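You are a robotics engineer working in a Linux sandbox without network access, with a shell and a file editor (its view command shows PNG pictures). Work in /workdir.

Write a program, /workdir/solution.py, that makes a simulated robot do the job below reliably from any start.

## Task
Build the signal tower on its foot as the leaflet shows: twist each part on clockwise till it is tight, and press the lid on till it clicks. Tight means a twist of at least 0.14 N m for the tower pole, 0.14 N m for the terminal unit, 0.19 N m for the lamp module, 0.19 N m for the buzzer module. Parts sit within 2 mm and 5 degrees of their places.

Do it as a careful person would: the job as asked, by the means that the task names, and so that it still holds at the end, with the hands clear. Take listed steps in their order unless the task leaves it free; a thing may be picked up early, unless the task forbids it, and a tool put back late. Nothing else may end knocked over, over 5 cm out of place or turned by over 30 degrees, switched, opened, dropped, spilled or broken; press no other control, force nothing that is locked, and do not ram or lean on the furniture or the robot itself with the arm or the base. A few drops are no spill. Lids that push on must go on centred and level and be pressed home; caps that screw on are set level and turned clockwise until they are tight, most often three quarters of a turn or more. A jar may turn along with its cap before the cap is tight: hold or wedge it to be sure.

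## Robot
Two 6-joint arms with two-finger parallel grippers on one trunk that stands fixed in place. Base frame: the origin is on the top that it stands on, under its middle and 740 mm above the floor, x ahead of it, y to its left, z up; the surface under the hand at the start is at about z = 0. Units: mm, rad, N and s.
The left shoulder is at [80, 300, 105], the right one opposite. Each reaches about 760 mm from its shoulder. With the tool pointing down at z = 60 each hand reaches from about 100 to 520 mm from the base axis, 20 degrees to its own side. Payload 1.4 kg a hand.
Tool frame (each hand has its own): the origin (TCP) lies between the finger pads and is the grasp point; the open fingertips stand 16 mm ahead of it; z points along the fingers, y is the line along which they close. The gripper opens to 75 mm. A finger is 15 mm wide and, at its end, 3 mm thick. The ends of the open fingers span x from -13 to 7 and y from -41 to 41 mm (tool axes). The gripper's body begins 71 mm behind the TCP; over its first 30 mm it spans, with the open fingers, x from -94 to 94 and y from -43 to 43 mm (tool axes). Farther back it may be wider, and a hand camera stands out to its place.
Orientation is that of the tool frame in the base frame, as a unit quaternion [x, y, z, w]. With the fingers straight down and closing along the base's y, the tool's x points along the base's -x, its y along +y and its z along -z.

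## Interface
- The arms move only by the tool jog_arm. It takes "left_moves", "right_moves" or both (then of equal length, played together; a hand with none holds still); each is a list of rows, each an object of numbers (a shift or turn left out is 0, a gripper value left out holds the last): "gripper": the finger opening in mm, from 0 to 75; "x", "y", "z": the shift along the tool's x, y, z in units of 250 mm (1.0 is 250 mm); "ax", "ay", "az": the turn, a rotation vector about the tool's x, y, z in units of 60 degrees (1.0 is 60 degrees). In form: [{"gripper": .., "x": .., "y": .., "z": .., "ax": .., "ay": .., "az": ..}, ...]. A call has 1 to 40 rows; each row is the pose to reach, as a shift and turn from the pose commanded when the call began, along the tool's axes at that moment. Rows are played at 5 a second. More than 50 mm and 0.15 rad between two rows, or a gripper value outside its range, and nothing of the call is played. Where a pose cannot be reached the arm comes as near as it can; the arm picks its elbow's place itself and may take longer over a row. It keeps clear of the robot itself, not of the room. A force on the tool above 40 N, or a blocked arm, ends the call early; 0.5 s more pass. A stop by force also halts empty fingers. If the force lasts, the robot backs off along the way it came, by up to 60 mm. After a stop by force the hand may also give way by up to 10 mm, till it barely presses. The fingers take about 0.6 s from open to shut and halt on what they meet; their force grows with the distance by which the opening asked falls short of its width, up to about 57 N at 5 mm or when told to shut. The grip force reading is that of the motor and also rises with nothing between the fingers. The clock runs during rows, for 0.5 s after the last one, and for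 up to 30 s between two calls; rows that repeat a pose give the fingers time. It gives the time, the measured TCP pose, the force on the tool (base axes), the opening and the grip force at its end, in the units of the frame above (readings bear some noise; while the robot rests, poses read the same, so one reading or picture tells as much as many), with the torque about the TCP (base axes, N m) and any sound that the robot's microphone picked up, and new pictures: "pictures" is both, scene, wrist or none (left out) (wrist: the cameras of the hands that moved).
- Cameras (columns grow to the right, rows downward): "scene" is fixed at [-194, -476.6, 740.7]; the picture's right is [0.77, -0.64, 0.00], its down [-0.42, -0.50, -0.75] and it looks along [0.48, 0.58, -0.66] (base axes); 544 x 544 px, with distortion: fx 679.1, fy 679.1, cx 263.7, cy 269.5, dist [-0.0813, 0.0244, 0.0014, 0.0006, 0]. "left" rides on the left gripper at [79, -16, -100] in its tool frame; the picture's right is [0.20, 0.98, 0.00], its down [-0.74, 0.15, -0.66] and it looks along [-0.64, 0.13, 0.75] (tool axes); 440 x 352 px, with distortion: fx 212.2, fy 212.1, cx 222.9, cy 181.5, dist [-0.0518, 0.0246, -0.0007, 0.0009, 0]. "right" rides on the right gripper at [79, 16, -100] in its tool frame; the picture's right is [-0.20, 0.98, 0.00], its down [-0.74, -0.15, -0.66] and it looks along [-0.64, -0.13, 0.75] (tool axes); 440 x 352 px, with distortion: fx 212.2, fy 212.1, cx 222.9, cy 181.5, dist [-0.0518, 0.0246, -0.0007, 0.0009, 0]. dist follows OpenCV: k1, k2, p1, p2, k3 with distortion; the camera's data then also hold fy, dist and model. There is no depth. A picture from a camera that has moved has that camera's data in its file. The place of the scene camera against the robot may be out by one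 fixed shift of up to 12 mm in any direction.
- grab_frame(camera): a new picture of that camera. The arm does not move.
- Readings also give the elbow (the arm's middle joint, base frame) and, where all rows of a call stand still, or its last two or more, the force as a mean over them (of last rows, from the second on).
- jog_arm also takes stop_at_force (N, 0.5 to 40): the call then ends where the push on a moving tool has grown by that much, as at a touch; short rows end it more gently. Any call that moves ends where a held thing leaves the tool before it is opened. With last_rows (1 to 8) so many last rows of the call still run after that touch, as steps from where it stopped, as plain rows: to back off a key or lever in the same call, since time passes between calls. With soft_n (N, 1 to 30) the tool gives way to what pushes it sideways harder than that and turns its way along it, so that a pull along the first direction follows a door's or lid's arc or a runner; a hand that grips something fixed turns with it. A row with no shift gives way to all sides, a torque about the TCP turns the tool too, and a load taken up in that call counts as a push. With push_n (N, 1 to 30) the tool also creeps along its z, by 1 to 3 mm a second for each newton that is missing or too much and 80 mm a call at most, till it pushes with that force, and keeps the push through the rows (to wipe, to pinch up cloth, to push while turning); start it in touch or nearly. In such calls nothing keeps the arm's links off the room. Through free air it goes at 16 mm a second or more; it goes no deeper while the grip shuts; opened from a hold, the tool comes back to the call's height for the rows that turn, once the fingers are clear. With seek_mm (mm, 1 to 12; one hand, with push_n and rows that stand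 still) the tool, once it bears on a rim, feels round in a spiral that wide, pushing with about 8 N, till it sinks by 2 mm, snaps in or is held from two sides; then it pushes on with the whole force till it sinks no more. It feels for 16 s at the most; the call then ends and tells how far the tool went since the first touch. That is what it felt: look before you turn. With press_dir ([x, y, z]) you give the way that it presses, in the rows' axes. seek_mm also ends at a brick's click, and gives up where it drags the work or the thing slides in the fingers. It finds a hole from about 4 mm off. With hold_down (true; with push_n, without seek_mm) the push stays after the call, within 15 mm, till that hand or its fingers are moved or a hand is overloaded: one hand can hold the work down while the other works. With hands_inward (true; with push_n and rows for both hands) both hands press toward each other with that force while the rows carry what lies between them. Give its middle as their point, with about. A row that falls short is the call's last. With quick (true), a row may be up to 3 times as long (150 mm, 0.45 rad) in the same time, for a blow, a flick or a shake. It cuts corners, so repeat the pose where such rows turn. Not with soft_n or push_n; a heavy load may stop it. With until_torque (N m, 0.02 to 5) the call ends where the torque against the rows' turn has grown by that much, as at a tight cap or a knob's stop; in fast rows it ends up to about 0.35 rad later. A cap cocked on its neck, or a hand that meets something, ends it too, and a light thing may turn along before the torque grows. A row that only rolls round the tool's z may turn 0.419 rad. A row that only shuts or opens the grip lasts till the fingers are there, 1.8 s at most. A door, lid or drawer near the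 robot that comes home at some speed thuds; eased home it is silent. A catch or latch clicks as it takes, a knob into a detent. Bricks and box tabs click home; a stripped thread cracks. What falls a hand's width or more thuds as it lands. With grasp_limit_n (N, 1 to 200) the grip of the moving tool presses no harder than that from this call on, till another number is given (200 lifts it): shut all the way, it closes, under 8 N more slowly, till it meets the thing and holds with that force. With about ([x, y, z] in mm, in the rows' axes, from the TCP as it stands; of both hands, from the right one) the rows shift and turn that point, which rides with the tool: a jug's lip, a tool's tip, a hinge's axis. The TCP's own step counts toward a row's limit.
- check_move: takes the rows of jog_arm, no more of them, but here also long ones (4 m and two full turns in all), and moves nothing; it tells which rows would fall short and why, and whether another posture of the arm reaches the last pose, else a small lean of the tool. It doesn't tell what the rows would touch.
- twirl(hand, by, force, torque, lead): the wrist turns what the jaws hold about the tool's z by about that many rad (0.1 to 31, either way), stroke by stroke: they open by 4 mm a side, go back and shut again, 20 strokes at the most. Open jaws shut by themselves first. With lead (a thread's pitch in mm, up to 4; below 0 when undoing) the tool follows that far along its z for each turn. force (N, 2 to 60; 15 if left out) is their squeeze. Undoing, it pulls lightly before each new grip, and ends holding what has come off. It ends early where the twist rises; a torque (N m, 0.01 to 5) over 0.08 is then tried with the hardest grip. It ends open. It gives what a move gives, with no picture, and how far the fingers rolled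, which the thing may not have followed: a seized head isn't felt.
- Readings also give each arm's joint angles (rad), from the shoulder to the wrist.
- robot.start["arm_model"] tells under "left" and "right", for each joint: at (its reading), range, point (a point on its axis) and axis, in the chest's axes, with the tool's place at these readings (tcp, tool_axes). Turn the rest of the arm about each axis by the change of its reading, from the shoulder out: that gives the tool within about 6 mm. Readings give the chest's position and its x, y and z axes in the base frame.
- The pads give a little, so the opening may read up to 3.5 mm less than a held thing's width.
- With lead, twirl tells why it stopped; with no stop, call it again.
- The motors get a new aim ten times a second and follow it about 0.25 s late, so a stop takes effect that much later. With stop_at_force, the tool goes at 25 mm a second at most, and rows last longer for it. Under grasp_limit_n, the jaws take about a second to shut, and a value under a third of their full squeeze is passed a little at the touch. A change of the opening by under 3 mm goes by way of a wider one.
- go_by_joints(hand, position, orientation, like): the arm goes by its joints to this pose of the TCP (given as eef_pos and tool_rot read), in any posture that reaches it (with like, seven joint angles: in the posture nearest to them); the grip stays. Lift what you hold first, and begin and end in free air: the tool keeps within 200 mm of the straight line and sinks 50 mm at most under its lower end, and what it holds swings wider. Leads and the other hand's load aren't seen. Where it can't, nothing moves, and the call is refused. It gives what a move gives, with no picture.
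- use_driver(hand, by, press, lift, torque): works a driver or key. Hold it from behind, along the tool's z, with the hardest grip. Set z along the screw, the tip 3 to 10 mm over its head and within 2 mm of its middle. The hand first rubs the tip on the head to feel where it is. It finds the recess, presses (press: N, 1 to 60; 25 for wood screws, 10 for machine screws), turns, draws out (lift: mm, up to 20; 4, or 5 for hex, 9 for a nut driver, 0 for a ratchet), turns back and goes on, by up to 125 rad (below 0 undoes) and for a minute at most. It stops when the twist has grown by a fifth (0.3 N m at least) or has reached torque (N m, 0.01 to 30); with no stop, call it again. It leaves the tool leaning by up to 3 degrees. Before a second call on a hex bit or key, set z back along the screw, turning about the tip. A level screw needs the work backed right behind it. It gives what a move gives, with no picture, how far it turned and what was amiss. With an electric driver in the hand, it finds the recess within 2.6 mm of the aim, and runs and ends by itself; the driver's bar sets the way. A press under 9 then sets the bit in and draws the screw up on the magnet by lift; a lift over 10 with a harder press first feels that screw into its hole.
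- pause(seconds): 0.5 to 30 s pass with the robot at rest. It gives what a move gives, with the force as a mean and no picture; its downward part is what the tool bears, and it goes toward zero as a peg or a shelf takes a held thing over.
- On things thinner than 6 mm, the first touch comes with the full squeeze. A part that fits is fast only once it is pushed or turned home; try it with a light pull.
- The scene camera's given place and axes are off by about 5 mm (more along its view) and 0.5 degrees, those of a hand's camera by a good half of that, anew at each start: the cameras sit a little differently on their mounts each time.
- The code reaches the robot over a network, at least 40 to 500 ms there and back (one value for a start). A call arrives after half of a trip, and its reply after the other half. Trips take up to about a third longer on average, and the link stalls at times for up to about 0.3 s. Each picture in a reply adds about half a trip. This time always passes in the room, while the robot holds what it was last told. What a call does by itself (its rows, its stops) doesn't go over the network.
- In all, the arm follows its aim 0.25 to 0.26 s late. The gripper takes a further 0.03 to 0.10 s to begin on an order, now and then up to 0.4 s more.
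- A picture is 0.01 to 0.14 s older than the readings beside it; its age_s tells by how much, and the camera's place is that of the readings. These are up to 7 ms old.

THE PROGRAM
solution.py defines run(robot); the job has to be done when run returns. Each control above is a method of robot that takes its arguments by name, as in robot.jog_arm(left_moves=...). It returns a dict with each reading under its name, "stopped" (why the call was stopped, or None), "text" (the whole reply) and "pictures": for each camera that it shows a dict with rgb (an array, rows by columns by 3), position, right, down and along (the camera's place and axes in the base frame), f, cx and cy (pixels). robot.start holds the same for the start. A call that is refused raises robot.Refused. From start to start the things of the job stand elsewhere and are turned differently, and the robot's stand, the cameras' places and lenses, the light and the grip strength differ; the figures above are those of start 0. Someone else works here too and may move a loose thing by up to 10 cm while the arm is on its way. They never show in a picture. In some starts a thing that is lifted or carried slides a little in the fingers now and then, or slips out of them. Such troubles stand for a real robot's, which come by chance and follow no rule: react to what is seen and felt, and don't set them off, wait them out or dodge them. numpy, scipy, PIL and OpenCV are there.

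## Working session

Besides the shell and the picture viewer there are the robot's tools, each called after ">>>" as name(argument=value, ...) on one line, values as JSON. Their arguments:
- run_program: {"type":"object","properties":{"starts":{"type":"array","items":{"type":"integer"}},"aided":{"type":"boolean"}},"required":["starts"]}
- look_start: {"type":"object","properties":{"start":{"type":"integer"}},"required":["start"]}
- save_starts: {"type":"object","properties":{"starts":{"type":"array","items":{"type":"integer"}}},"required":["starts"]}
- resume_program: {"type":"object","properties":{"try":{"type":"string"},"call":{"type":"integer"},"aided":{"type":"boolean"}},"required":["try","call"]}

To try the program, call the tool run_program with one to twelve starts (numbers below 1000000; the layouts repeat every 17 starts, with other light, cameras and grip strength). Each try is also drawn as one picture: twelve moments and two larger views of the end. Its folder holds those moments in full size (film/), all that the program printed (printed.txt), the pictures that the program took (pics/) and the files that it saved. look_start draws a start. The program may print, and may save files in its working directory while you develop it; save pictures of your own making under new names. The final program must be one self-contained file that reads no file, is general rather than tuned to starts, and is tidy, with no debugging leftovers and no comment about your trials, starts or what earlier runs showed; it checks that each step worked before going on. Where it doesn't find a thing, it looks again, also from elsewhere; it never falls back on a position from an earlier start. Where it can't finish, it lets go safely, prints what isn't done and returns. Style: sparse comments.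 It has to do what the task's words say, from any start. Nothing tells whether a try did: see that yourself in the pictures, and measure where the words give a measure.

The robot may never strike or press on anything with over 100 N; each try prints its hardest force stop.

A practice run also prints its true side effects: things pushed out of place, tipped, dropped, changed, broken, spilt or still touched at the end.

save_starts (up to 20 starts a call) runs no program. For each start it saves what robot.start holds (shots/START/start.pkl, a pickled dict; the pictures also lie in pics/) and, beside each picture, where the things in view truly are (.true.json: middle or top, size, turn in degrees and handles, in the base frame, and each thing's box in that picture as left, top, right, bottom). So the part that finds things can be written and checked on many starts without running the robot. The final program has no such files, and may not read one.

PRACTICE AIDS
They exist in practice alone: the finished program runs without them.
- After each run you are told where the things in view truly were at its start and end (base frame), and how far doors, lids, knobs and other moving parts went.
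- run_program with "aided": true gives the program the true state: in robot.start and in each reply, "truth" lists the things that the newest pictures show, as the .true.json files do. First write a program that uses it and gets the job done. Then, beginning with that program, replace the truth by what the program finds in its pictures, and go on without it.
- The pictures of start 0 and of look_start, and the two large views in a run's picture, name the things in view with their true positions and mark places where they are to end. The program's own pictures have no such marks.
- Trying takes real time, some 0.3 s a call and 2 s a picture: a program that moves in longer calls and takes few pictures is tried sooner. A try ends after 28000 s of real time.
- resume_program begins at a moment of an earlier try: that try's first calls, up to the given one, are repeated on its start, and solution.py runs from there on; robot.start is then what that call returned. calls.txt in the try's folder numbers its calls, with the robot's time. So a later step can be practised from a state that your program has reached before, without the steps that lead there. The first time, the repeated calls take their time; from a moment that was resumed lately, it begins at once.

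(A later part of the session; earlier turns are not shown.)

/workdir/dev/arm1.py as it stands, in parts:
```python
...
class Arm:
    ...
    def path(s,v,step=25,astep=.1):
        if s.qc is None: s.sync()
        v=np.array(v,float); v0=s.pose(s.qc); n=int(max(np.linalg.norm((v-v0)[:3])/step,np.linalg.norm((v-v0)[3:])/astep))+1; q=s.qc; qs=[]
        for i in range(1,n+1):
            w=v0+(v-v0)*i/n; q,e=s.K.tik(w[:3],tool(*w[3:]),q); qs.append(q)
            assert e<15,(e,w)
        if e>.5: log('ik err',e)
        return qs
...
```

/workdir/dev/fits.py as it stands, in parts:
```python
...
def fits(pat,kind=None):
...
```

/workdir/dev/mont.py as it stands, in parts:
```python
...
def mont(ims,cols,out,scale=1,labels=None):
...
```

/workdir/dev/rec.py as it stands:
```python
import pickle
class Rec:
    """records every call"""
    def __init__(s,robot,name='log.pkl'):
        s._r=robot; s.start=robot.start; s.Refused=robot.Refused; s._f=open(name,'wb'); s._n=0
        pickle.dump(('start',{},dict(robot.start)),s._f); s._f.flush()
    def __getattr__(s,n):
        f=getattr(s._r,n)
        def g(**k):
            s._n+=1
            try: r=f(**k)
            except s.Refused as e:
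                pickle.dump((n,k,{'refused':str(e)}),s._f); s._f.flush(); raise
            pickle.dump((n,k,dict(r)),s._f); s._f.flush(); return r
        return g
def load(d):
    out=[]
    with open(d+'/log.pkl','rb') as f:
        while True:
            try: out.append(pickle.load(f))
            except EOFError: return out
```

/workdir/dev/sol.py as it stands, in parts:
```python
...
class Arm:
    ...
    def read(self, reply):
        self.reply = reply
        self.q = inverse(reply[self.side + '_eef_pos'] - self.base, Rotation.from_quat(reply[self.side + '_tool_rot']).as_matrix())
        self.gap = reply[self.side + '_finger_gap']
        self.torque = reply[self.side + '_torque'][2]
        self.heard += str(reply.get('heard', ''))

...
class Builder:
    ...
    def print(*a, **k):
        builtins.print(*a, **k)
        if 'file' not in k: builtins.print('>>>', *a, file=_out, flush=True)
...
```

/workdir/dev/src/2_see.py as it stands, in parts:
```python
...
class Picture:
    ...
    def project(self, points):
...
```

```bash
cd /workdir && head -c 29000 dev/src/4_job.py
```

```text
# ---- The job ----

# In the leaflet's order: height of the seat, way down and turn until home, torque asked for, the height on
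# the part that is gripped, this far beyond the TCP, and the height at which a fallen part is gripped.
Part = namedtuple('Part', 'seat travel twist torque hold deep low')
PARTS = {
    'pole': Part(14.4, 4.5, 6 * np.pi, .14, 36, 0, 11),
    'terminal unit': Part(64.4, 4.5, 6 * np.pi, .14, 23, 0, 24),
    'green lamp': Part(100.6, 2, np.pi / 2, .19, 22, 0, 15),
    'amber lamp': Part(136.7, 2, np.pi / 2, .19, 22, 0, 15),
    'red lamp': Part(172.8, 2, np.pi / 2, .19, 22, 0, 15),
    'buzzer': Part(208.9, 2, np.pi / 2, .19, 22, 0, 15),
    'lid': Part(245.2, 1.3, 0, 0, 4.5, 15, 4.5),
}
# Postures as reach, swing, height, heading and tilt.
DRAWN_BACK = (160, 0, 150, 0, 0)
REST = (150, -.4, 150, -.4, .15)
SURVEY = [(150, .2, 150, -.45, 0), (150, .3, 150, .45, 0), (170, .9, 150, 1.45, 0), (280, .9, 150, 1.7, 0), (300, .8, 140, .8, .3),
          (280, .8, 150, -.2, 0), (250, .5, 190, .6, .55), (200, .5, 190, 1.5, .45)]
SEARCH_POINTS = [(x, y, 0) for x in (330, 140) for y in (0, 180, -180)] + [(x, y, 0) for y in (400, -400) for x in (350, 130)]
TILTS = np.arange(-.56, 1.2, .14)
ABOVE, HOVER, PRESS = 55, 42, 6
# Where a part is tried on its seat, along and across the line of sight.
NUDGES = [(0, 0), (0, 0), (2.5, 0), (-2.5, 0), (5, 0), (-5, 0), (0, 2), (0, -2), (7.5, 0), (-7.5, 0)]
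ATTEMPTS = 10

Hold = namedtuple('Hold', 'cost arm grip spin last', defaults=[None])


def cheapest(holds):
    return min(holds, key=lambda hold: hold.cost)


def grip_on(name, tilt, tipped=0.):
    """A part in tool axes, as held by a hand that is tilted forward; a fallen part is tipped forward."""
    part = PARTS[name]
    hold, deep = part.hold, part.deep
    if tipped:
        fallen = resting(name, (0, 0), rot(1, tipped) @ UP)
        hold, deep = part.low, max(deep, 23 - (fallen.origin + part.low * fallen.axis)[2])
    axis = -np.array([np.sin(tilt + tipped), 0, np.cos(tilt + tipped)])
    return Thing(SHAPES[name], [-3 + .7 * deep * np.sin(tilt), 0, deep] - hold * axis, axis)


def width(name):
    return 2 * Thing(SHAPES[name], UP).radius


def opening(name):
    return width(name) + 22


class Builder:
    def __init__(self, robot):
        self.failures = (Mishap, robot.Refused)
        self.arms = [Arm(robot, side) for side in ('left', 'right')]
        self.arms[0].other, self.arms[1].other = self.arms[::-1]
        self.table = Table(self.arms)
        self.known, self.random = None, self.table.random
        self.last_seen = {}
        self.seated = False

    def survey(self):
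        for arm in self.arms:
            arm.move([arm.posture(*DRAWN_BACK)])
        pictures = []
        for arm in self.arms:
            for view in SURVEY:
                arm.move([arm.posture(*view)], 1)
                pictures.append(arm.look())
            arm.move([arm.posture(*DRAWN_BACK), arm.posture(*REST)], 1)
        self.table.learn(pictures)
        self.known = self.table.known
        note('known', {n: t.origin[:2].round().tolist() for n, t in self.known.items()})

    def go(self, arm, goal, fingers=None):
        arm.move(self.table.route(arm, goal, max(arm.gap, fingers or 0)), fingers=fingers)

    def rest(self, arm):
        if norm(arm.q - arm.posture(*REST)) > .1:
            self.go(arm, arm.posture(*REST))

    def travel(self, arm, goal, fingers=None):
        self.rest(arm.other)
        self.arm = arm
        self.go(arm, goal, fingers)

    # Finding things

    def views(self, point, distance, but):
        """Two pictures of a place, from different sides."""
        arm = min(self.arms, key=lambda a: norm(a.base - point) - 100 * (a is self.arm))
        q = arm.posture(*self.random.uniform([140, -1.5, 90, -2, -.2], [430, 1.6, 300, 2.4, .7], (4000, 5)).T)
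        q = q[self.table.room(arm, q, 75) > ROOMY]
        eye, axes = arm.camera(q)
        ray = unit(point - eye)
        cost = 3 * norm(ray - unit(axes @ [0, -.35, 1])) + ray[:, 2] + abs(norm(point - eye) - distance) / 150
        cost += 2 * self.table.hidden(point + 20 * UP, eye, but)
        pictures = []
        for _ in range(2):
            self.travel(arm, q[cost.argmin()], 75)
            pictures.append(arm.look())
            cost += 2 * ramp(norm(ray - ray[cost.argmin()]), .8, .2)
        return pictures

    def find(self, name):
        """Looks around, first where the thing was last, and checks each find from close by."""
        pictures = []
        on_tower = [self.seat(name)] if name in self.last_seen else []
        self.known.update({name: seat for seat in on_tower})
        try:
            for point in self.last_seen.get(name, []) + SEARCH_POINTS:
                pictures += self.views(np.array(point), 280, name)
                guess = self.table.search(pictures, name, on_tower)
                if guess:
                    pictures += self.views(guess.middle, 170, name)
                    thing = self.table.search(pictures, name, on_tower)
                    if thing and norm(thing.middle - guess.middle) < 30:
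                        break
            else:
                self.table.doubts.clear()
                raise Mishap('it is nowhere to be seen')
        finally:
            self.known.pop(name, None)
        self.known[name] = thing
        self.table.chart(pictures)

    def lose(self, name, where):
        self.known.pop(name, None)
        near_tower = norm((where - self.seat(name).origin)[:2]) < 50
        self.last_seen[name] = [self.seat(name).origin] * int(near_tower) + [where * [1, 1, 0]]

    def give_up_place(self, name, why):
        place = self.known[name].middle
        self.table.doubts.append((name, place))
        self.lose(name, place)
        raise Mishap(why)

    # Planning

    def seat(self, name):
        return Thing(SHAPES[name], self.known['foot'].origin + PARTS[name].seat * UP)

    def best_pick(self, name, thing, arm, grip):
        spins = np.linspace(-np.pi, np.pi, 64, endpoint=False)
        q = arm.holding(grip, thing, spins[:, None], [0, 25, ABOVE])
        room = self.table.room(arm, q, opening(name), name).min(1)
        backward, roll, _ = arm.tool(q[:, 0])[1][:, 2].T
        cost = crowding(room) + .2 * (q[:, 0, 4:] ** 2).sum(1) + .5 * np.maximum(backward, 0) ** 2
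        cost += 4 * self.table.hidden(thing.middle, arm.camera(q[:, -1])[0], name)
        cost[(room < 3) | (abs(roll) > .25)] = np.inf
        return Hold(cost.min(), arm, grip, spins[cost.argmin()])

    def best_arc(self, name, arm, grip):
        """The run of headings over which the hand can best turn a part on the tower."""
        seat, twist = self.seat(name), PARTS[name].twist
        bearing = seat.origin - arm.base
        spins = np.arctan2(bearing[1], bearing[0]) + np.arange(-2.4, 2.4, .06)
        room = self.table.room(arm, arm.holding(grip, seat, spins[:, None], [0, HOVER]), opening(name), 'foot').min(1)
        options = [Hold(np.inf, arm, grip, 0)]
        for least in (25, 19, 14, 9, 5):
            runs, count = ndimage.label(room > least)
            for run in (spins[runs == i + 1] for i in range(count)):
                span = min(run[-1] - run[0], 1.3 * twist)
                if span >= min(.6, twist):
                    cost = crowding(least) + (.4 * twist + 1) / max(span, 1e-3) * (twist > 0) + 5 * max(np.arccos(-grip.axis[2]) - .8, 0)
                    options.append(Hold(cost, arm, grip, run.mean() + span / 2, run.mean() - span / 2))
        return cheapest(options)

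    def shaken(self, holds, shake):
        return [hold._replace(cost=hold.cost + shake * self.random.random()) for hold in holds]

    def plan(self, name, shake):
        """How to pick an upright part up, and where to take it: to the tower or, for another grip, to a free spot."""
        ways = [(arm, grip_on(name, tilt)) for arm in self.arms for tilt in TILTS]
        picks = self.shaken([self.best_pick(name, self.known[name], *way) for way in ways], shake)
        arcs = [self.best_arc(name, *way) for way in ways]
        pick_cost, arc_cost = (np.array([hold.cost for hold in holds]) for holds in (picks, arcs))
        i = (pick_cost + arc_cost).argmin()
        options = [(pick_cost[i] + arc_cost[i], picks[i], arcs[i], None)]
        if options[0][0] > pick_cost.min() + arc_cost.min() + 4:
            for point in self.table.free_spots(name):
                spot = resting(name, point)
                puts = [self.best_pick(name, spot, *way) for way in ways]
                put_cost = np.array([hold.cost for hold in puts])
                i = (pick_cost + put_cost).argmin()
                options.append((pick_cost[i] + put_cost[i] + (put_cost + arc_cost).min() + 3, picks[i], puts[i], spot))
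        cost, pick, place, spot = min(options, key=lambda option: option[0])
        note('plan', name, round(cost, 1), pick.arm.side, np.round([np.arcsin(-pick.grip.axis[0]), pick.cost, pick.spin], 2), np.round([place.cost, place.spin, place.last or 0], 2), spot and spot.origin)
        if np.isinf(cost):
            self.give_up_place(name, 'no hand can take it to the tower')
        return pick, place, spot

    def plan_rescue(self, name, shake):
        """How to pick a fallen part up so that its top stays free for the other hand."""
        thing, picks = self.known[name], []
        for tipped in {np.arccos(thing.axis[2]), wrap(-np.arccos(thing.axis[2]) - 1e-9)}:
            for tilt in TILTS:
                freedom = abs(wrap(tilt + tipped - .3))
                for arm in self.arms * int(freedom > 1.8):
                    pick = self.best_pick(name, thing, arm, grip_on(name, tilt, tipped))
                    picks.append(pick._replace(cost=pick.cost + 4 * ramp(freedom, 2.4, 1.8)))
        pick = cheapest(self.shaken(picks, shake))
        note('rescue', name, pick.arm.side, np.round([np.arctan2(-pick.grip.axis[0], -pick.grip.axis[2]), pick.cost, pick.spin], 2))
        if np.isinf(pick.cost):
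            self.give_up_place(name, 'no hand can reach it')
        return pick

    def plan_meeting(self, name):
        """A posture in which the hand offers its part, with the other hand's grip and orientation for taking it."""
        giver, taker, options = self.arm, self.arm.other, []
        for tilt in (0, .3, .6):
            q = self.random.uniform(LOWER, UPPER, (100000, 6))
            q = q[(abs(giver.tool(q)[0] - [270, 0, 260]) < [130, 220, 120]).all(1)]
            (p, R), grip = giver.tool(q), grip_on(name, tilt)
            facing = R @ frame_about(giver.held.axis).T @ rot(2, self.random.uniform(0, 2 * np.pi, len(q))) @ frame_about(grip.axis)
            p = p + R @ giver.held.origin - facing @ grip.origin
            taking = np.stack([taker.joints(p - back * facing[..., 2], facing) for back in (0, ABOVE)], 1)
            room = self.table.room(taker, taking, opening(name), alone=True).min(1)
            q, taking, facing, room = (values[room > 10] for values in (q, taking[:, 0], facing, room))
            room = np.minimum(room, self.table.room(giver, q, opening(name), load=giver.held, alone=True))
            (ours, sizes), (theirs, radii) = giver.balls(q, giver.gap), taker.balls(taking, opening(name))
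            apart = (norm(ours[:, :, None] - theirs[:, None]) - sizes[:, None] - radii).min((1, 2))
            options += zip(crowding(room - 8) + crowding(apart), room, apart, q, [grip] * len(q), facing)
        _, room, apart, *meeting = min(options, key=lambda option: option[0], default=(0, 0, 0))
        note('meeting', len(options), round(room), round(apart))
        if room < 10 or apart < 0:
            raise Mishap('the hands cannot meet')
        return meeting

    # Picking and carrying

    def locate(self, name, reach):
        """Measures a loose part from close by; it must be within half of this reach from its known place."""
        picture, thing, others = self.arm.look(), self.known[name], self.table.things(name)
        lying = abs(thing.axis[2]) < .5
        _, guess = picture.match(thing, reach, others=others, plane=UP, trust=.2)
        score, guess = picture.match(guess, 2, others=others)
        sighting = score > (.17 if name == 'pole' else .25) and picture.measure(guess, others, 1.5, .1 if lying else .01)
        note('locate', name, round(float(score), 2), sighting and (sighting.fitted.middle - thing.middle).round(1), sighting and lying and sighting.fitted.axis - thing.axis, truth(self, name))
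        if not sighting:
            self.give_up_place(name, 'it is not where it was')
        found = Thing(thing.shape, np.zeros(3), unit(sighting.fitted.axis * [1, 1, 0]) if lying else thing.axis)
        self.known[name] = found.shifted(sighting.fitted.middle - found.middle)
        if norm(sighting.fitted.middle - thing.middle) > reach / 2 + 2 or norm(found.axis - thing.axis) > .2:
            raise Mishap('it has been moved')

    def close_on(self, name, arm, force=FULL_GRIP):
        """Shuts the fingers, gently at first; tells whether the part is between them."""
        arm.grip(0, 12)
        if force > 15:
            arm.grip(0, force)
        return abs(arm.gap - width(name) + 1) < 4

    def pick(self, name, hold):
        arm, grip = hold.arm, hold.grip
        self.travel(arm, arm.holding(grip, self.known[name], hold.spin, ABOVE), opening(name))
        self.locate(name, 14)
        arm.move(arm.holding(grip, self.known[name], hold.spin, [ABOVE - 5, 30, 8]), .5)
        self.locate(name, 6)
        arm.reach(arm.holding(grip, self.known[name], hold.spin), 1)
        if not self.close_on(name, arm):
            self.give_up_place(name, 'the fingers missed it')
        self.take_up(name, arm, self.known.pop(name))
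        p, R = arm.tool(arm.q)
        arm.move([arm.joints(p + lift * UP, R) for lift in (15, ABOVE)], .5)

    def take_up(self, name, arm, part):
        part = part.within(*arm.tool(arm.q))
        self.arm, arm.held = arm, part.shifted([0, -part.middle[1], 0])
        self.follow(name, arm.look())

    def follow(self, name, picture):
        """Keeps track of how the part sits in the fingers."""
        expected = self.arm.held.out_of(*picture.tool)
        _, slid = picture.match(expected.shifted(-12 * expected.axis), 18, plane=picture.tool[1][:, 1])
        fits = [picture.measure(expected, (), 1, .012), picture.measure(slid, (), 1.5, .02)]
        slide = slid.origin - expected.origin
        doubt = .06 + .01 * max(norm(slide[:2]) + .5 * slide[2], 0)
        scores = [picture.score(fit.fitted) - bias if fit else 0 for fit, bias in zip(fits, (0, doubt))]
        part = max(scores) > .2 and fits[np.argmax(scores)].fitted
        note('follow', name, np.round(scores, 2), (slid.origin - expected.origin).round(1), part and (part.middle - expected.middle).round(1), part and np.degrees(part.axis - expected.axis).round(1), self.arm.gap)
        if not part:
            raise Mishap('it has slid in the fingers')
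        self.arm.held = part.within(*picture.tool)

    def hand_over(self, name):
        """The other hand takes the part by its top."""
        giver, taker = self.arm, self.arm.other
        offer, grip, facing = self.plan_meeting(name)
        self.travel(giver, offer)
        self.follow(name, giver.look())
        part = giver.held.out_of(*giver.tool(giver.q))
        facing = turn(np.cross(facing @ grip.axis, part.axis)) @ facing

        def taking(*backs):
            return [taker.joints(part.origin - facing @ (grip.origin + back * UP), facing) for back in backs]

        self.go(taker, *taking(ABOVE), opening(name))
        for backs in ((ABOVE, 40, 25), (10, 0)):
            picture = taker.look()
            score, guess = picture.match(part, 9, trust=.2)
            sighting = score > .3 and picture.measure(guess, (), 3, .02)
            note('offered', round(float(score), 2), sighting and (sighting.fitted.middle - part.middle).round(1), part.middle, truth(self, name), picture=picture, part=part)
            if sighting:
                part = part.shifted(sighting.fitted.middle - part.middle)
            taker.move(taking(*backs), .4)
        taker.reach(*taking(0), 1.5)
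        if not self.close_on(name, taker):
            raise Mishap('the other hand missed it')
        giver.held, taker.held = None, grip
        self.release(name, giver)
        p, R = giver.tool(giver.q)
        giver.move([giver.joints(p - back * R[:, 2], R) for back in (20, 40, ABOVE)], .4)
        self.take_up(name, taker, part)

    def put_down(self, name, spot, spin):
        arm = self.arm
        self.travel(arm, arm.holding(arm.held, spot, spin, ABOVE))
        # A light grip lets a part that hangs lower than thought slide up as it lands.
        arm.grip(0, 10)
        arm.reach(arm.holding(arm.held, spot, spin, 5), 1)
        arm.move([arm.holding(arm.held, spot, spin, -3)], .1)
        grip, arm.held, self.known[name] = arm.held, None, resting(name, spot.middle, spot.axis)
        self.release(name, arm)
        arm.move(arm.holding(grip, spot, spin, [20, ABOVE]), .5)

    def put_away(self, name):
        """Puts the held part on a free spot, whichever way up suits the grip."""
        held = self.arm.held
        quarters = round((np.arctan2(-held.axis[0], -held.axis[2]) - .15) / (np.pi / 2))
        axis = (rot(1, quarters * np.pi / 2) @ UP).round()
        for drop in (0, 8, 20):
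            spots = [resting(name, point, axis).shifted(drop * UP) for point in self.table.free_spots(name)]
            for spot, hold in sorted(((spot, self.best_pick(name, spot, self.arm, held)) for spot in spots), key=lambda put: put[1].cost):
                if np.isfinite(hold.cost):
                    return self.put_down(name, spot, hold.spin)
        raise Mishap('there is no place to put it down')

    def release(self, name, arm):
        arm.play([arm.q])
        arm.grip(opening(name))

    def fetch(self, name, shake):
        """Picks a part up with a grip that suits the tower; gives the arc for that grip."""
        for _ in range(5):
            if name not in self.known:
                self.find(name)
            if self.known[name].axis[2] < .5:
                self.pick(name, self.plan_rescue(name, shake))
                self.hand_over(name)
                self.put_away(name)
                continue
            pick, place, spot = self.plan(name, shake)
            self.pick(name, pick)
            if not spot:
                return place
            self.put_down(name, spot, place.spin)
        raise Mishap('no grip suits the tower')

    # At the tower

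    def sight_seat(self, name, picture, part, learn=False):
        """Where this picture shows the part's seat on the tower."""
        tower, others = self.known['foot'], [part] + self.table.things('foot')
        score, guess = picture.match(tower, 6 if learn else 3, 5 * learn, others)
        sighting = score > .2 and picture.measure(tower, others, 3 if learn else 1, .006, guess)
        if not sighting:
            raise Mishap('the tower is not to be seen')
        if learn:
            self.table.sightings.append(('foot', sighting))
            self.table.calibrate([picture])
            self.known['foot'] = Thing(tower.shape, self.table.places['foot'])
        seen = sighting.seen.out_of(picture.eye, picture.axes)
        note('tower', round(float(score), 2), (seen.origin + PARTS[name].seat * seen.axis - self.seat(name).origin).round(1), np.degrees(seen.axis[:2]).round(1), self.known['foot'].origin.round(1))
        return Thing(SHAPES[name], seen.origin + PARTS[name].seat * seen.axis)

    def offset(self, name, learn=False):
        """Gives the seat, and the held part's offset from it and lean."""
        picture = self.arm.look()
        self.follow(name, picture)
        seat = self.sight_seat(name, picture, self.arm.held.out_of(*picture.tool), learn)
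        if learn:
            self.follow(name, picture)
        part = self.arm.held.out_of(*picture.tool)
        note('offset', (part.origin - seat.origin).round(1), np.degrees(part.axis[:2]).round(1), truth(self, name))
        return seat, part.origin - seat.origin, norm(part.axis[:2])

    def set_on(self, name, arc):
        arm, part = self.arm, PARTS[name]
        low = self.known['foot'].height - part.seat + 7
        self.travel(arm, arm.holding(arm.held, self.seat(name), arc.spin, HOVER))
        seat, _, _ = self.offset(name, True)
        arm.reach(arm.holding(arm.held, seat, arc.spin, low + 10), 2)
        seat, _, _ = self.offset(name, True)
        away = unit((seat.origin - arm.camera(arm.q)[0]) * [1, 1, 0])
        for nudge in np.array(NUDGES) @ [away, np.cross(UP, away)]:
            for _ in range(3):
                arm.reach(arm.holding(arm.held, seat.shifted(nudge), arc.spin, low))
                seat, offset, lean = self.offset(name)
                if norm((offset - nudge)[:2]) < 1.2 and lean < .02:
                    break
            arm.move(arm.holding(arm.held, seat.shifted(nudge), arc.spin, [part.travel + 2, part.travel - 3]), .1)
            seat, offset, lean = self.offset(name)
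            if offset[2] < part.travel + 1.8 and norm((offset - nudge / 2)[:2]) < 3 + norm(nudge) / 2 and lean < .05:
                arm.held = arm.held.shifted(-nudge @ arm.tool(arm.q)[1])
                return seat
        raise Mishap('it does not go on')

    def take_hold(self, name, seat, grip, arc, lift, force):
        """Lets go of the part on the tower and grips it anew at the start of the arc."""
        arm = self.arm
        self.release(name, arm)
        y = arm.tool(arm.q)[1][:, 1]
        middle = (arc.spin + arc.last) / 2
        spin = middle + wrap(np.arctan2(-y[0], y[1]) - middle)
        arm.move(arm.holding(grip, seat, np.linspace(spin, arc.spin, 12), lift), 1)
        arm.reach(arm.holding(grip, seat, arc.spin, lift), 1.4)
        arm.grip(0, force)
        if abs(arm.gap - width(name)) > 4:
            self.seated = False
            self.lose(name, seat.origin)
            raise Mishap('it is not on the tower')

    def twist(self, name, seat, grip, arc):
        """Turns a seated part clockwise, stroke by stroke, until it is tight."""
        arm, part = self.arm, PARTS[name]
        clutch, tight = 1600 / width(name), 2 * part.torque + .1
        arm.grip(0, clutch)
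        turned, spin = 0, arc.spin
        while turned < part.twist + 8:
            if spin < arc.last + .12:
                self.take_hold(name, seat, grip, arc, part.travel * ramp(turned, part.twist, 0), clutch)
                spin = arc.spin
            quick = turned < part.twist - .6
            stroke = part.twist - .4 - turned if quick and turned else .4
            spins = np.arange(spin, max(arc.last, spin - stroke), -.05)
            path = arm.holding(grip, seat, spins, part.travel * ramp(turned + spin - spins, part.twist, 0) - PRESS)
            firm = arm.move(path[1::2] if quick else path, .8 if quick else .3, until_torque=tight - .1)
            reached = spins[norm((path - arm.q) * [1, 0, 0, 1, 1, 1]).argmin()]
            note('stroke', firm, 'T', arm.torque, 'F', arm.reply[arm.side + '_force'], round(turned + spin - reached, 2), arm.gap, truth(self, name))
            if arm.torque > tight + .15:
                return reached
            if firm or arm.torque > tight - .15:
                for reached in reached - np.arange(.04, .25, .03):
                    arm.move([arm.holding(grip, seat, reached, -PRESS / 2)], .3)
                    note('  step', 'T', arm.torque, 'F', arm.reply[arm.side + '_force'], round(turned + spin - reached, 2), arm.gap, truth(self, name))
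                    if arm.torque > tight:
                        return reached
            turned, spin = turned + max(spin - reached, .1), reached
        self.seated, self.known[name] = False, seat.shifted(part.travel * UP)
        raise Mishap('it does not get tight')

    def press(self, name, seat, grip, arc):
        arm = self.arm
        for depth in range(6, 40, 5):
            if 'snap' in arm.heard or 'click' in arm.heard:
                break
            arm.move([arm.holding(grip, seat, arc.spin, -depth)], .1)
            note('press', depth, arm.heard, arm.reply[arm.side + '_force'], truth(self, name))
        else:
            raise Mishap('it does not click')
        return arc.spin

    def check_seated(self, name):
        picture = self.arm.look()
        seat = self.sight_seat(name, picture, self.seat(name))
        score, guess = picture.match(seat, 5)
        sighting = score > .2 and picture.measure(seat, (), 2, .01, guess)
        note('on tower', name, round(float(score), 2), sighting and (sighting.fitted.origin - seat.origin).round(1), truth(self, name))
        if not sighting or (sighting.fitted.origin - seat.origin)[2] > 3.5:
            raise Mishap('it does not sit right on the tower')

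    def mount(self, name, shake):
        part = PARTS[name]
        if self.seated:
            arc = cheapest(self.shaken([self.best_arc(name, arm, grip_on(name, tilt)) for arm in self.arms for tilt in TILTS], shake))
            self.travel(arc.arm, arc.arm.holding(arc.grip, self.seat(name), arc.spin, HOVER), opening(name))
            seat, grip = self.sight_seat(name, self.arm.look(), self.seat(name), True), None
        else:
            arc = self.fetch(name, shake)
            self.arm.heard = ''
            seat = self.set_on(name, arc)
            grip, self.arm.held, self.seated = self.arm.held, None, True
        if not grip or norm(grip.middle - arc.grip.middle) > 4.5 or norm(grip.axis - arc.grip.axis) > .1:
            grip = arc.grip
            self.take_hold(name, seat, grip, arc, part.travel, 15)
        spin = (self.twist if part.twist else self.press)(name, seat, grip, arc)
        self.release(name, self.arm)
        self.check_seated(name)
        self.arm.move(self.arm.holding(grip, seat, spin, [15, HOVER]), .5)
        rings = [(r, low + part.seat, high + part.seat, look) for r, low, high, look in SHAPES[name]]
        self.known['foot'] = Thing(self.known['foot'].shape[:-1] + rings, self.known['foot'].origin)
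        self.seated = False

    # Getting over mishaps

    def back_off(self, arm):
        p, R = arm.tool(arm.q)
        ways = unit(np.array([UP, UP - R[:, 2], -R[:, 2], UP - 2 * R[:, 2]]))
        q = arm.joints(p + np.array([.5, 1])[:, None, None] * HOVER * ways, np.tile(R, (2, 4, 1, 1))).clip(LOWER + .05, UPPER - .05)
        room = np.minimum(*self.table.clearance(arm, np.r_[q[1], [arm.q]], arm.gap, None, arm.held, arm.other.q))
        room[:4] -= 10 * norm(ways - ways[1]) * (R[2, 2] < -.3) + 50 * norm(ways - ways[2]) * bool(arm.other.held)
        if room[:4].max() > min(room[4], 10):
            arm.move(q[:, room[:4].argmax()], .4)

    def get_clear(self, name):
        """Lets go of a part that stands, backs off, and puts a carried part down."""
        for arm in sorted(self.arms, key=lambda a: bool(a.held)):
            if arm.held:
                arm.grip(0)
            if arm.held and arm.gap < 6:
                arm.held = None
                self.lose(name, arm.tool(arm.q)[0])
            if norm(arm.q - arm.posture(*REST)) > .1:
                if not arm.held:
                    self.release(name, arm)
                self.back_off(arm)
            if arm.held:
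                self.arm = arm
                self.put_away(name)

    def insist(self, name, step, attempts=ATTEMPTS):
        """Repeats a step, with more and more chance in its plans, till it works; tells whether it did."""
        for attempt in range(attempts):
            try:
                if attempt and name in PARTS:
                    self.get_clear(name)
                step(min(attempt, 3))
                return True
            except self.failures as mishap:
                print(f'{name}: {mishap}')
        return False

    def build(self):
        """Gives the parts that are not on the tower in the end."""
        left = list(PARTS)
        self.survey()
        for name in CUES:
            if name not in self.known:
                self.insist(name, lambda _: self.find(name), 1)
        while 'foot' in self.known and left and self.insist(left[0], lambda shake: self.mount(left[0], shake)):
            left.pop(0)
        if left:
            self.insist(left[0], lambda _: self.get_clear(left[0]), 3)
        for arm in (self.arm, self.arm.other):
            self.insist(arm.side + ' arm', lambda _: self.rest(arm), 3)
        return left


def run(robot):
    left = Builder(robot).build()
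    print('Not done: ' + ', '.join(left) if left else 'The tower is built.')
```

```bash
cd /workdir && tail -c +29001 dev/src/4_job.py; cat dev/build.py
```

```text
import sys,glob,re
src=''.join(open(f).read() for f in sorted(glob.glob('/workdir/dev/src/[0-9]*.py')))
hooks=open('/workdir/dev/hooks.py').read()
open('/workdir/dev/sol.py','w').write(src+hooks)
if sys.argv[1:]==['final']:
    open('/workdir/solution.py','w').write(''.join(l for l in src.splitlines(True) if not l.lstrip().startswith('note(')))
else:
    open('/workdir/solution.py','w').write(src+hooks+''.join(open('/workdir/dev/'+f).read() for f in sys.argv[1:]))
```

```bash
cd /workdir && cat dev/hooks.py dev/c1.py dev/o1.py dev/fits.py dev/lg.py; ls runs | tail -12; ls runs/037_start0 | head -30
```

```text
# ---- development hooks ----
import sys, time, pickle, traceback
sys.path.insert(0, '/workdir/dev')
from rec import Rec
np.set_printoptions(suppress=True, linewidth=220, precision=2)
_out, _robot = sys.stdout, None
def note(*a, picture=None, **k):
    if picture and _robot: _dump(a[0], _robot._b, _robot._b._name, picture, **k)
    print(f'[{_robot._n if _robot else 0}]', *a, file=_out, flush=True)
def truth(b, name):
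    T = b.arm.reply.get('truth') or []
    key = {'pole': 'tower pole', 'lid': 'tower lid', 'buzzer': 'buzzer module'}.get(name, 'lamp module' if 'lamp' in name else name)
    T = [t for t in T if t['name'] == key]
    if not T: return ''
    t = min(T, key=lambda t: norm(t['centre'] - b.arm.tool(b.arm.q)[0]))
    return f"| true {t['centre']} yaw {t['yaw']} tilt {t['tilt']}"
_run = run
def run(robot):
    global _out, _robot, print
    _out, _robot = open('notes.txt', 'w'), Rec(robot)
    import builtins
    def print(*a, **k):
        builtins.print(*a, **k)
        if 'file' not in k: builtins.print('>>>', *a, file=_out, flush=True)
    _run(_robot)
import copy, os
def _dump(kind, b, name, picture, **k):
    if _robot is None: return
    a = copy.copy(picture.arm); a.robot = a.reply = a.held = a.other = None
    p = copy.copy(picture); p.arm = a.__dict__; p.image = None
    T = lambda t: t and (t.shape, t.origin, t.axis)
    with open('fits.pkl', 'ab') as f:
        pickle.dump((kind, _robot._n, name, p.__dict__, {n: T(t) for n, t in k.items()}, {n: T(t) for n, t in b.known.items()}, truth(b, name), b.arm.reply.get('truth')), f)
_follow = Builder.follow
def _f(self, name, picture, *a, **k):
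    before = self.arm.held.out_of(*picture.tool)
    try: return _follow(self, name, picture, *a, **k)
    finally: _dump('follow', self, name, picture, before=before, after=self.arm.held and self.arm.held.out_of(*picture.tool))
Builder.follow = _f
_look = Arm.look
def _l(self):
    p = _look(self)
    if getattr(_robot, '_b', None) and _robot._b.known: _dump('look', _robot._b, _robot._b._name, p)
    return p
Arm.look = _l
_mount = Builder.mount
def _m(self, name, *a, **k):
    self._name = name
    if _robot: _robot._b = self
    return _mount(self, name, *a, **k)
Builder.mount = _m

def run(robot):
    global _out, _robot
    _out, _robot = open('notes.txt', 'w'), Rec(robot)
    b = Builder(_robot); b.survey(); _robot._b = b
    rng = np.random.default_rng(int(abs(robot.start['left_eef_pos'][0]) * 10))
    pickle.dump(b.table.heights, open('heights.pkl', 'wb'))
    for name in PARTS:
        b._name = name
        try:
            pick = cheapest([b.best_pick(name, b.known[name], arm, grip_on(name, t)) for arm in b.arms for t in (.42, .56, .7, .84)])
            b.pick(name, pick); arm = b.arm
            spot = b.table.free_spots(name)[0]
            q = rng.uniform(LOWER + .15, UPPER - .15, (600000, 6)); p, R = arm.tool(q)
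            ok = (norm((p - spot)[:, :2]) < 70) & (p[:, 2] < 130) & (p[:, 2] > 50); q, R = q[ok], R[ok]
            ok = b.table.room(arm, q, 75, load=arm.held) > 28; q, R = q[ok], R[ok]
            i = ((R @ arm.held.axis)[:, 2] + rng.uniform(0, .5, len(q))).argmin()
            b.travel(arm, q[i]); where = arm.tool(arm.q)[0]
            arm.held = None; b.release(name, arm); arm.play([None] * 10)
            t = min([t for t in arm.reply['truth'] if truth(b, name) and str(t['centre']) in truth(b, name)], key=lambda t: 0, default=None)
            note('dropped', name, where, (R[i] @ pick.grip.axis)[2], truth(b, name))
            b.back_off(arm)
            b.views(where * [1, 1, 0], 280, name)
            key = {'pole': 'tower pole', 'lid': 'tower lid', 'buzzer': 'buzzer module'}.get(name, 'lamp module' if 'lamp' in name else name)
            T = [t for t in arm.reply['truth'] + b.arm.reply['truth'] if t['name'] == key and all(norm((t['centre'] - k.middle)[:2]) > 25 for k in b.known.values())]
            if T:
                c = np.array(T[0]['centre']); note('landed', name, T[0]['centre'], T[0]['yaw'], T[0]['tilt'])
                b.views(c, 170, name)
                b.known[name] = Thing([(32, 0, 50, None)], c * [1, 1, 0])
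        except b.failures as m:
            note('>>>', name, m); b.insist(name, lambda _: b.get_clear(name), 2)
import sys,glob,time,pickle; sys.path.insert(0,'/workdir/dev')
import sol; from sol import *; from rec import load
class Fake:
    class Refused(Exception): pass
def offline(d,n=16):
    L=load(d); f=Fake(); f.start=L[0][2]; b=Builder(f); pics=[]
    for i,(c,k,r) in enumerate(L):
        for a in b.arms:
            if i and a.side in r.get('pictures',{}) and len(pics)<n: a.read(r); pics.append(Picture(a,r['pictures'][a.side]))
    b.table.learn(pics); b.known=b.table.known
    for a in b.arms: a.q=a.posture(*REST)
    return b,pics
def mapimg(b):
    im=cv2.applyColorMap(np.clip(ndimage.grey_opening(b.table.heights,3)*1.2,0,255).astype(np.uint8),cv2.COLORMAP_BONE); im=cv2.resize(im,None,fx=2,fy=2,interpolation=0)
    for n,t in b.known.items(): c=((t.origin-GRID[0,0])/3).astype(int); cv2.circle(im,(int(c[1]),int(c[0])),int(t.radius/3),(0,0,255))
    return im[::-1,::-1].copy()
if __name__=='__main__':
    for d in sorted(glob.glob('/workdir/runs/'+sys.argv[1])):
        t0=time.time(); print(d); b,pics=offline(d,14); print(time.time()-t0)
        cv2.imwrite('/tmp/map%s.png'%d[-2:],mapimg(b))
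        for name in PARTS:
            if name not in b.known: print('MISSING',name); continue
            try: pick,place,spot=b.plan(name,0)
            except Mishap as m: print(name,m)
            b.known[name]=0
            b.known.pop(name); tower,z=b.known['foot'],PARTS[name].seat
            b.known['foot']=Thing(tower.shape[:-1]+[(r,low+z,high+z,look) for r,low,high,look in SHAPES[name]],tower.origin)
        print(time.time()-t0)
import sys,glob,pickle; sys.path.insert(0,'/workdir/dev')
import sol; from sol import *; from mont import mont
def fits(pat,kind=None):
    for d in sorted(glob.glob('/workdir/runs/'+pat+'/fits.pkl')):
      with open(d,'rb') as f:
        while True:
            try: k,n,name,pd,T,known,tr,TT=pickle.load(f)
            except EOFError: break
            if kind and k!=kind: continue
            p=Picture.__new__(Picture); p.__dict__=pd; a=Arm.__new__(Arm); a.__dict__=pd['arm']; p.arm=a; p.image=p.lens['rgb'].astype(np.float32)
            yield dict(kind=k,n=n,name=name,p=p,known={n:Thing(*t) for n,t in known.items()},truth=tr,TT=TT,run=d.split('/')[-2],**{n:t and Thing(*t) for n,t in T.items()})
def draw(p,things,sc=2,crop=None,cols=((0,255,255),(255,0,255),(255,255,0))):
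    im=cv2.resize(p.lens['rgb'][:,:,::-1],None,fx=sc,fy=sc,interpolation=cv2.INTER_CUBIC)
    for t,c in zip(things,list(cols)+[(0,255,0)]*10):
        if t is None: continue
        for u in p.project(p.edges(t)[0]): cv2.circle(im,tuple(((u+.5)*sc-.5).round().astype(int)),1 if sc>2 else 0,c,-1)
    if crop: im=im[int(crop[0]*sc):int(crop[1]*sc),int(crop[2]*sc):int(crop[3]*sc)]
    return im[::-1,::-1].copy()
if __name__=='__main__':
    want=list(map(int,sys.argv[3:])); F=[f for f in fits(sys.argv[1],sys.argv[2]) if f['n'] in want]
    if sys.argv[2]=='follow': mont([draw(f['p'],[f['after'],None,f['known']['foot']],2.2,(20,260,130,310)) for f in F],4,'/workdir/dev/v.png',1,[f['n'] for f in F])
    else: mont([draw(f['p'],list(f['known'].values()),1.25) for f in F],3,'/workdir/dev/v.png',1,[f['n'] for f in F])
import sys,glob; sys.path.insert(0,'/workdir/dev')
from rec import load
import numpy as np
L=load(glob.glob('/workdir/runs/'+sys.argv[1])[0]); a,b=int(sys.argv[2]),int(sys.argv[3]); key=sys.argv[4] if len(sys.argv)>4 else None
for i in range(a,min(b+1,len(L))):
    n,k,r=L[i]
    side='left' if 'left_moves' in k or k.get('hand')=='left' else 'right'
    rows=k.get(side+'_moves',[])
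    if 'refused' in r: print(i,n,r); continue
    T=[(t['centre'],t['tilt']) for t in r.get('truth',[]) if key and key in t['name']]
    print(i,n[:3],side[0],len(rows),'t',r['time_s'],r[side+'_eef_pos'],'gap',r[side+'_finger_gap'],'F',np.round(r[side+'_force']).tolist(),r.get('heard') or '',(r['stopped'] or '')[:60],T)
    if 'out of reach' in r['text']: print('    ',[l for l in r['text'].splitlines() if 'reach' in l], np.round(r[side+'_joint angles'],2))
034_start16
035_start0
036_start10
036_start16
036_start2
036_start6
036_start8
036_start9
037_start0
037_start12
037_start14
037_start3
calls.txt
film
film.png
fits.pkl
heights.pkl
log.pkl
notes.txt
pics
printed.txt
solution.py
```

```bash
cd /workdir && for s in 0 3 12 14; do echo == $s; grep -aE "dropped|landed|: " runs/037_start$s/printed.txt | cut -c1-220 | head -40; done
```

```text
== 0
== 3
== 12
== 14
```

```bash
cd /workdir && for s in 0 3 12 14; do echo == $s; grep -aE "dropped|landed|>>>" runs/037_start$s/notes.txt | cut -c1-200 | head -40; done; cat runs/037_start0/printed.txt | head; grep -n "stop" runs/037_start14/calls.txt | head
```

```text
== 0
[51] dropped pole [323.04 -33.84 115.99] -0.2348361287581067 | true [402.0, -23.0, 13.0] yaw -81.0 tilt 90
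[56] landed pole [402.0, -23.0, 13.0] -81.0 90
[80] dropped terminal unit [321.33   5.29 120.24] -0.3572764868256892 | true [298.0, 7.0, 21.0] yaw 36.0 tilt 180
[85] landed terminal unit [298.0, 7.0, 21.0] 36.0 180
[106] dropped green lamp [ 342.02 -198.34  123.51] -0.36565960995793456 | true [191.0, -132.0, 21.0] yaw 40.0 tilt 0
[111] landed green lamp [523.0, -387.0, 25.0] 65.0 90
[129] dropped amber lamp [ 275.51 -166.97   66.5 ] 0.059092175846336935 | true [191.0, -132.0, 21.0] yaw 40.0 tilt 0
[135] landed amber lamp [133.0, -263.0, 25.0] 2.0 90
[155] dropped red lamp [ 150.9  -129.04  124.62] -0.34525508462869847 | true [148.0, -200.0, 25.0] yaw 143.0 tilt 90
[161] landed red lamp [148.0, -200.0, 25.0] 143.0 90
[182] dropped buzzer [ 274.8  -184.71  123.53] -0.15793218559979838 | true [204.0, -267.0, 21.0] yaw -4.0 tilt 0
[188] landed buzzer [204.0, -267.0, 21.0] -4.0 0
[205] dropped lid [191.26 -61.86 126.81] -0.48350758546214156 | true [237.0, -132.0, 8.0] yaw 3.0 tilt 0
[210] landed lid [237.0, -132.0, 8.0] 3.0 0
== 3
[57] dropped pole [ 300.74 -261.55  101.94] 0.3447366015839501 | true [102.0, -215.0, 13.0] yaw 115.0 tilt 90
[63] landed pole [102.0, -215.0, 13.0] 115.0 90
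[82] dropped terminal unit [160.14  48.03 123.41] -0.3372855856504761 | true [170.0, 72.0, 21.0] yaw 98.0 tilt 180
[87] landed terminal unit [170.0, 72.0, 21.0] 98.0 180
[105] dropped green lamp [224.15 -84.73 120.36] -0.09904525239098387 | true [120.0, -72.0, 21.0] yaw -46.0 tilt 0
[112] landed green lamp [229.0, -418.0, 25.0] -39.0 90
[132] dropped amber lamp [254.32 -89.76  96.19] -0.02392415986647325 | true [120.0, -72.0, 21.0] yaw -46.0 tilt 0
[138] landed amber lamp [394.0, -235.0, 25.0] 38.0 90
[157] dropped red lamp [221.51 -64.9  116.19] -0.1053866259434424 | true [177.0, -121.0, 21.0] yaw 92.0 tilt 0
[163] landed red lamp [177.0, -121.0, 21.0] 92.0 0
[183] dropped buzzer [ 276.59 -130.43   97.11] -0.18380791018420187 | true [366.0, 11.0, 25.0] yaw 169.0 tilt 90
[188] landed buzzer [366.0, 11.0, 25.0] 169.0 90
[208] dropped lid [261.4  191.04 115.39] -0.5968098714596095 | true [246.0, 228.0, 8.0] yaw 22.0 tilt 0
[213] landed lid [246.0, 228.0, 8.0] 22.0 0
== 12
[53] dropped pole [136.36 102.97 111.36] 0.11843606457028642 | true [18.0, 204.0, 13.0] yaw -4.0 tilt 90
[59] landed pole [17.0, 204.0, 13.0] -4.0 90
[77] dropped terminal unit [263.54  31.57 103.24] -0.4333470613892218 | true [424.0, 80.0, 21.0] yaw 103.0 tilt 180
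[82] landed terminal unit [424.0, 80.0, 21.0] 103.0 180
[102] dropped green lamp [147.04  22.56  92.25] -0.35733968747986533 | true [162.0, 12.0, 21.0] yaw -156.0 tilt 180
[107] landed green lamp [162.0, 12.0, 21.0] -156.0 180
[126] dropped amber lamp [ 104.5  -118.16  107.57] -0.108104452402363 | true [162.0, 12.0, 21.0] yaw -156.0 tilt 180
[132] landed amber lamp [-86.0, -155.0, 25.0] -77.0 90
[151] dropped red lamp [ 284.54 -166.49  112.16] -0.5440689122538582 | true [226.0, -133.0, 28.0] yaw -64.0 tilt 102
[156] landed red lamp [220.0, -142.0, 25.0] -60.0 90
[174] dropped buzzer [ 346.54 -187.54  111.79] -0.18152047434108254 | true [200.0, -194.0, 25.0] yaw 70.0 tilt 90
[181] landed buzzer [200.0, -194.0, 25.0] 70.0 90
[201] dropped lid [359.08  20.66 107.42] -0.4137303591584172 | true [343.0, 18.0, 8.0] yaw 2.0 tilt 180
[206] landed lid [343.0, 18.0, 8.0] 2.0 180
== 14
[52] dropped pole [159.23 120.74 105.04] 0.09734528423533649 | true [185.0, 3.0, 13.0] yaw 17.0 tilt 90
[58] landed pole [185.0, 3.0, 13.0] 17.0 90
[75] dropped terminal unit [ 121.55 -181.13  120.73] -0.4161802820111516 | true [109.0, -188.0, 24.0] yaw -32.0 tilt 68
[81] landed terminal unit [109.0, -188.0, 24.0] -32.0 68
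[98] dropped green lamp [210.86 -67.6  126.84] -0.48171348119843965 | true [242.0, -48.0, 21.0] yaw 110.0 tilt 180
[103] landed green lamp [242.0, -48.0, 21.0] 110.0 180
[109] >>> amber lamp it is not where it was
[127] dropped red lamp [224.05 173.93 123.54] -0.45503597890346975 | true [218.0, 227.0, 21.0] yaw 22.0 tilt 180
[132] landed red lamp [112.0, 132.0, 21.0] -170.0 0
[142] >>> buzzer stopped in row 2 (left hand): the force on the tool passed its limit at 42 N (the readings are from after the stop); the commanded pose is now the measured one
[163] dropped lid [ 389.42 -113.69  113.53] -0.4502790184539612 | true [440.0, -212.0, 8.0] yaw 22.0 tilt 0
[168] landed lid [440.0, -212.0, 8.0] 22.0 0
```

```bash
cd /workdir && cat > dev/d1.py <<'E'
import sys,re,glob,pickle; sys.path.insert(0,'/workdir/dev')
from fits import *
def cases():
    out=[]
    for d in sorted(glob.glob('/workdir/runs/037_*')):
        run=d.split('/')[-1]; F=list(fits(run,'look')); txt=open(d+'/notes.txt').read()
        H=pickle.load(open(d+'/heights.pkl','rb'))
        for m in re.finditer(r'\[(\d+)\] dropped (.*?) \[.*?\[(\d+)\] landed (.*?) \[(.*?)\] (\S+) (\S+)',txt,re.S):
            a,name,b,name2,c,yaw,tilt=m.groups()
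            if name!=name2: continue
            G=[f for f in F if f['n']>int(a) and f['name']==name][:4]
            out.append(dict(run=run,name=name,c=np.array(eval(c)),yaw=float(yaw),tilt=float(tilt),F=G,H=H))
    return out
if __name__=='__main__':
    C=cases(); ims=[];lab=[]
    for i,c in enumerate(C):
        if len(c['F'])<4: print(i,'short'); continue
        for f in c['F'][2:]:
            p=f['p']; u=p.project(c['c']).round().astype(int); im=cv2.copyMakeBorder(p.lens['rgb'][:,:,::-1],60,60,60,60,0)
            u=np.clip(u,0,[439,351])
            ims.append(cv2.resize(im[u[1]:u[1]+120,u[0]:u[0]+120],(150,150))[::-1,::-1].copy()); lab.append(f"{i} {c['name'][:5]} {c['tilt']:.0f}")
    mont(ims,10,'/workdir/dev/v.png',1,lab)
E
rm -f dev/v.png; python3 dev/d1.py
```

```text
(no output)
```

View /workdir/dev/v.png

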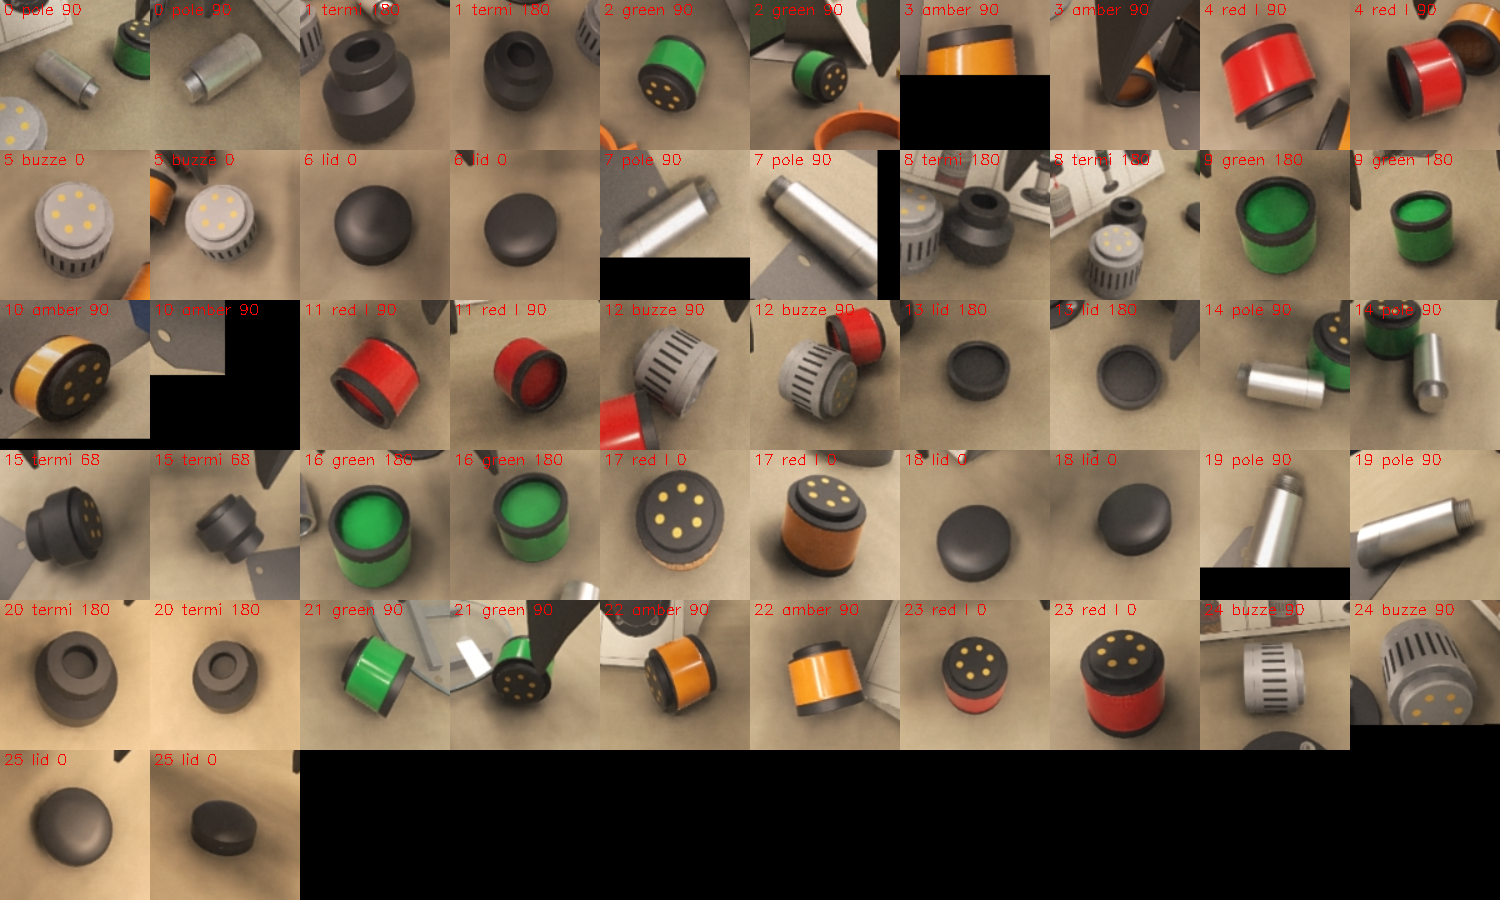

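```bash
cd /workdir && cat dev/slips.py; ls runs | tr '\n' ' '; python3 dev/slips.py '036_*' '03[0-4]_*' '02[5-9]_*' 2>&1 | cut -c1-200 | tail -60
```

```text
import sys,glob; sys.path.insert(0,'/workdir/dev')
from rec import load
import numpy as np
from scipy.spatial.transform import Rotation as Ro
for d in sorted(sum([glob.glob('/workdir/runs/'+p) for p in sys.argv[1:]],[])):
    L=load(d); out=[]
    for side in ('left','right'):
        ref=None
        for i,(n,k,r) in enumerate(L):
            if 'truth' not in r: continue
            p=np.array(r[side+'_eef_pos']); R=Ro.from_quat(r[side+'_tool_rot']).as_matrix(); gap=r[side+'_finger_gap']
            if r.get('stopped') and 'left the tool' in r['stopped'] and side+' hand' in r['stopped']: out.append((i,'LEFT',ref and ref[0],p.round().tolist(),gap))
            if r[side+'_grip_force']<8 or gap>55 or gap<10: ref=None; continue
            T=min(r['truth'],key=lambda t:np.linalg.norm(t['centre']-p)); z=(T['centre']-p)[2]
            if ref and ref[0]==T['name'] and z-ref[1]<-7 and np.linalg.norm((p-ref[2])[:2])<8: out.append((i,'slid',T['name'],round(z-ref[1]),round(p[2])))
            ref=(T['name'],z,p)
    print(d[14:],sorted(out,key=lambda o:o[0]))
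002_start0 003_start0 003_start1 003_start6 004_start0 005_start0 006_start0 007_start0 008_start0 009_start0 010_start0 011_start0 012_start0 013_start0 014_start0 015_start0 016_start0 017_start0 018_start0 019_start0 021_start17 021_start18 021_start19 021_start20 021_start21 021_start22 021_start23 021_start24 021_start25 021_start26 021_start27 021_start28 022_start29 022_start30 022_start31 022_start32 022_start33 023_start0 023_start6 024_start0 025_start0 026_start0 027_start0 028_start2 028_start3 028_start4 028_start5 029_start4 030_start1 030_start10 030_start11 030_start12 030_start13 030_start14 030_start15 030_start16 030_start6 030_start7 030_start8 030_start9 031_start0 032_start10 033_start13 034_start16 035_start0 036_start10 036_start16 036_start2 036_start6 036_start8 036_start9 037_start0 037_start12 037_start14 037_start3 025_start0 []
026_start0 []
027_start0 [(300, 'slid', 'lamp module', -7, 205)]
028_start2 []
028_start3 []
028_start4 [(145, 'LEFT', 'terminal unit', [187.0, 205.0, 83.0], 0.0)]
028_start5 []
Traceback (most recent call last):
  File "/workdir/dev/slips.py", line 6, in <module>
    L=load(d); out=[]
  File "/workdir/dev/rec.py", line 18, in load
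    with open(d+'/log.pkl','rb') as f:
         ~~~~^^^^^^^^^^^^^^^^^^^
FileNotFoundError: [Errno 2] No such file or directory: '/workdir/runs/029_start4/log.pkl'
```

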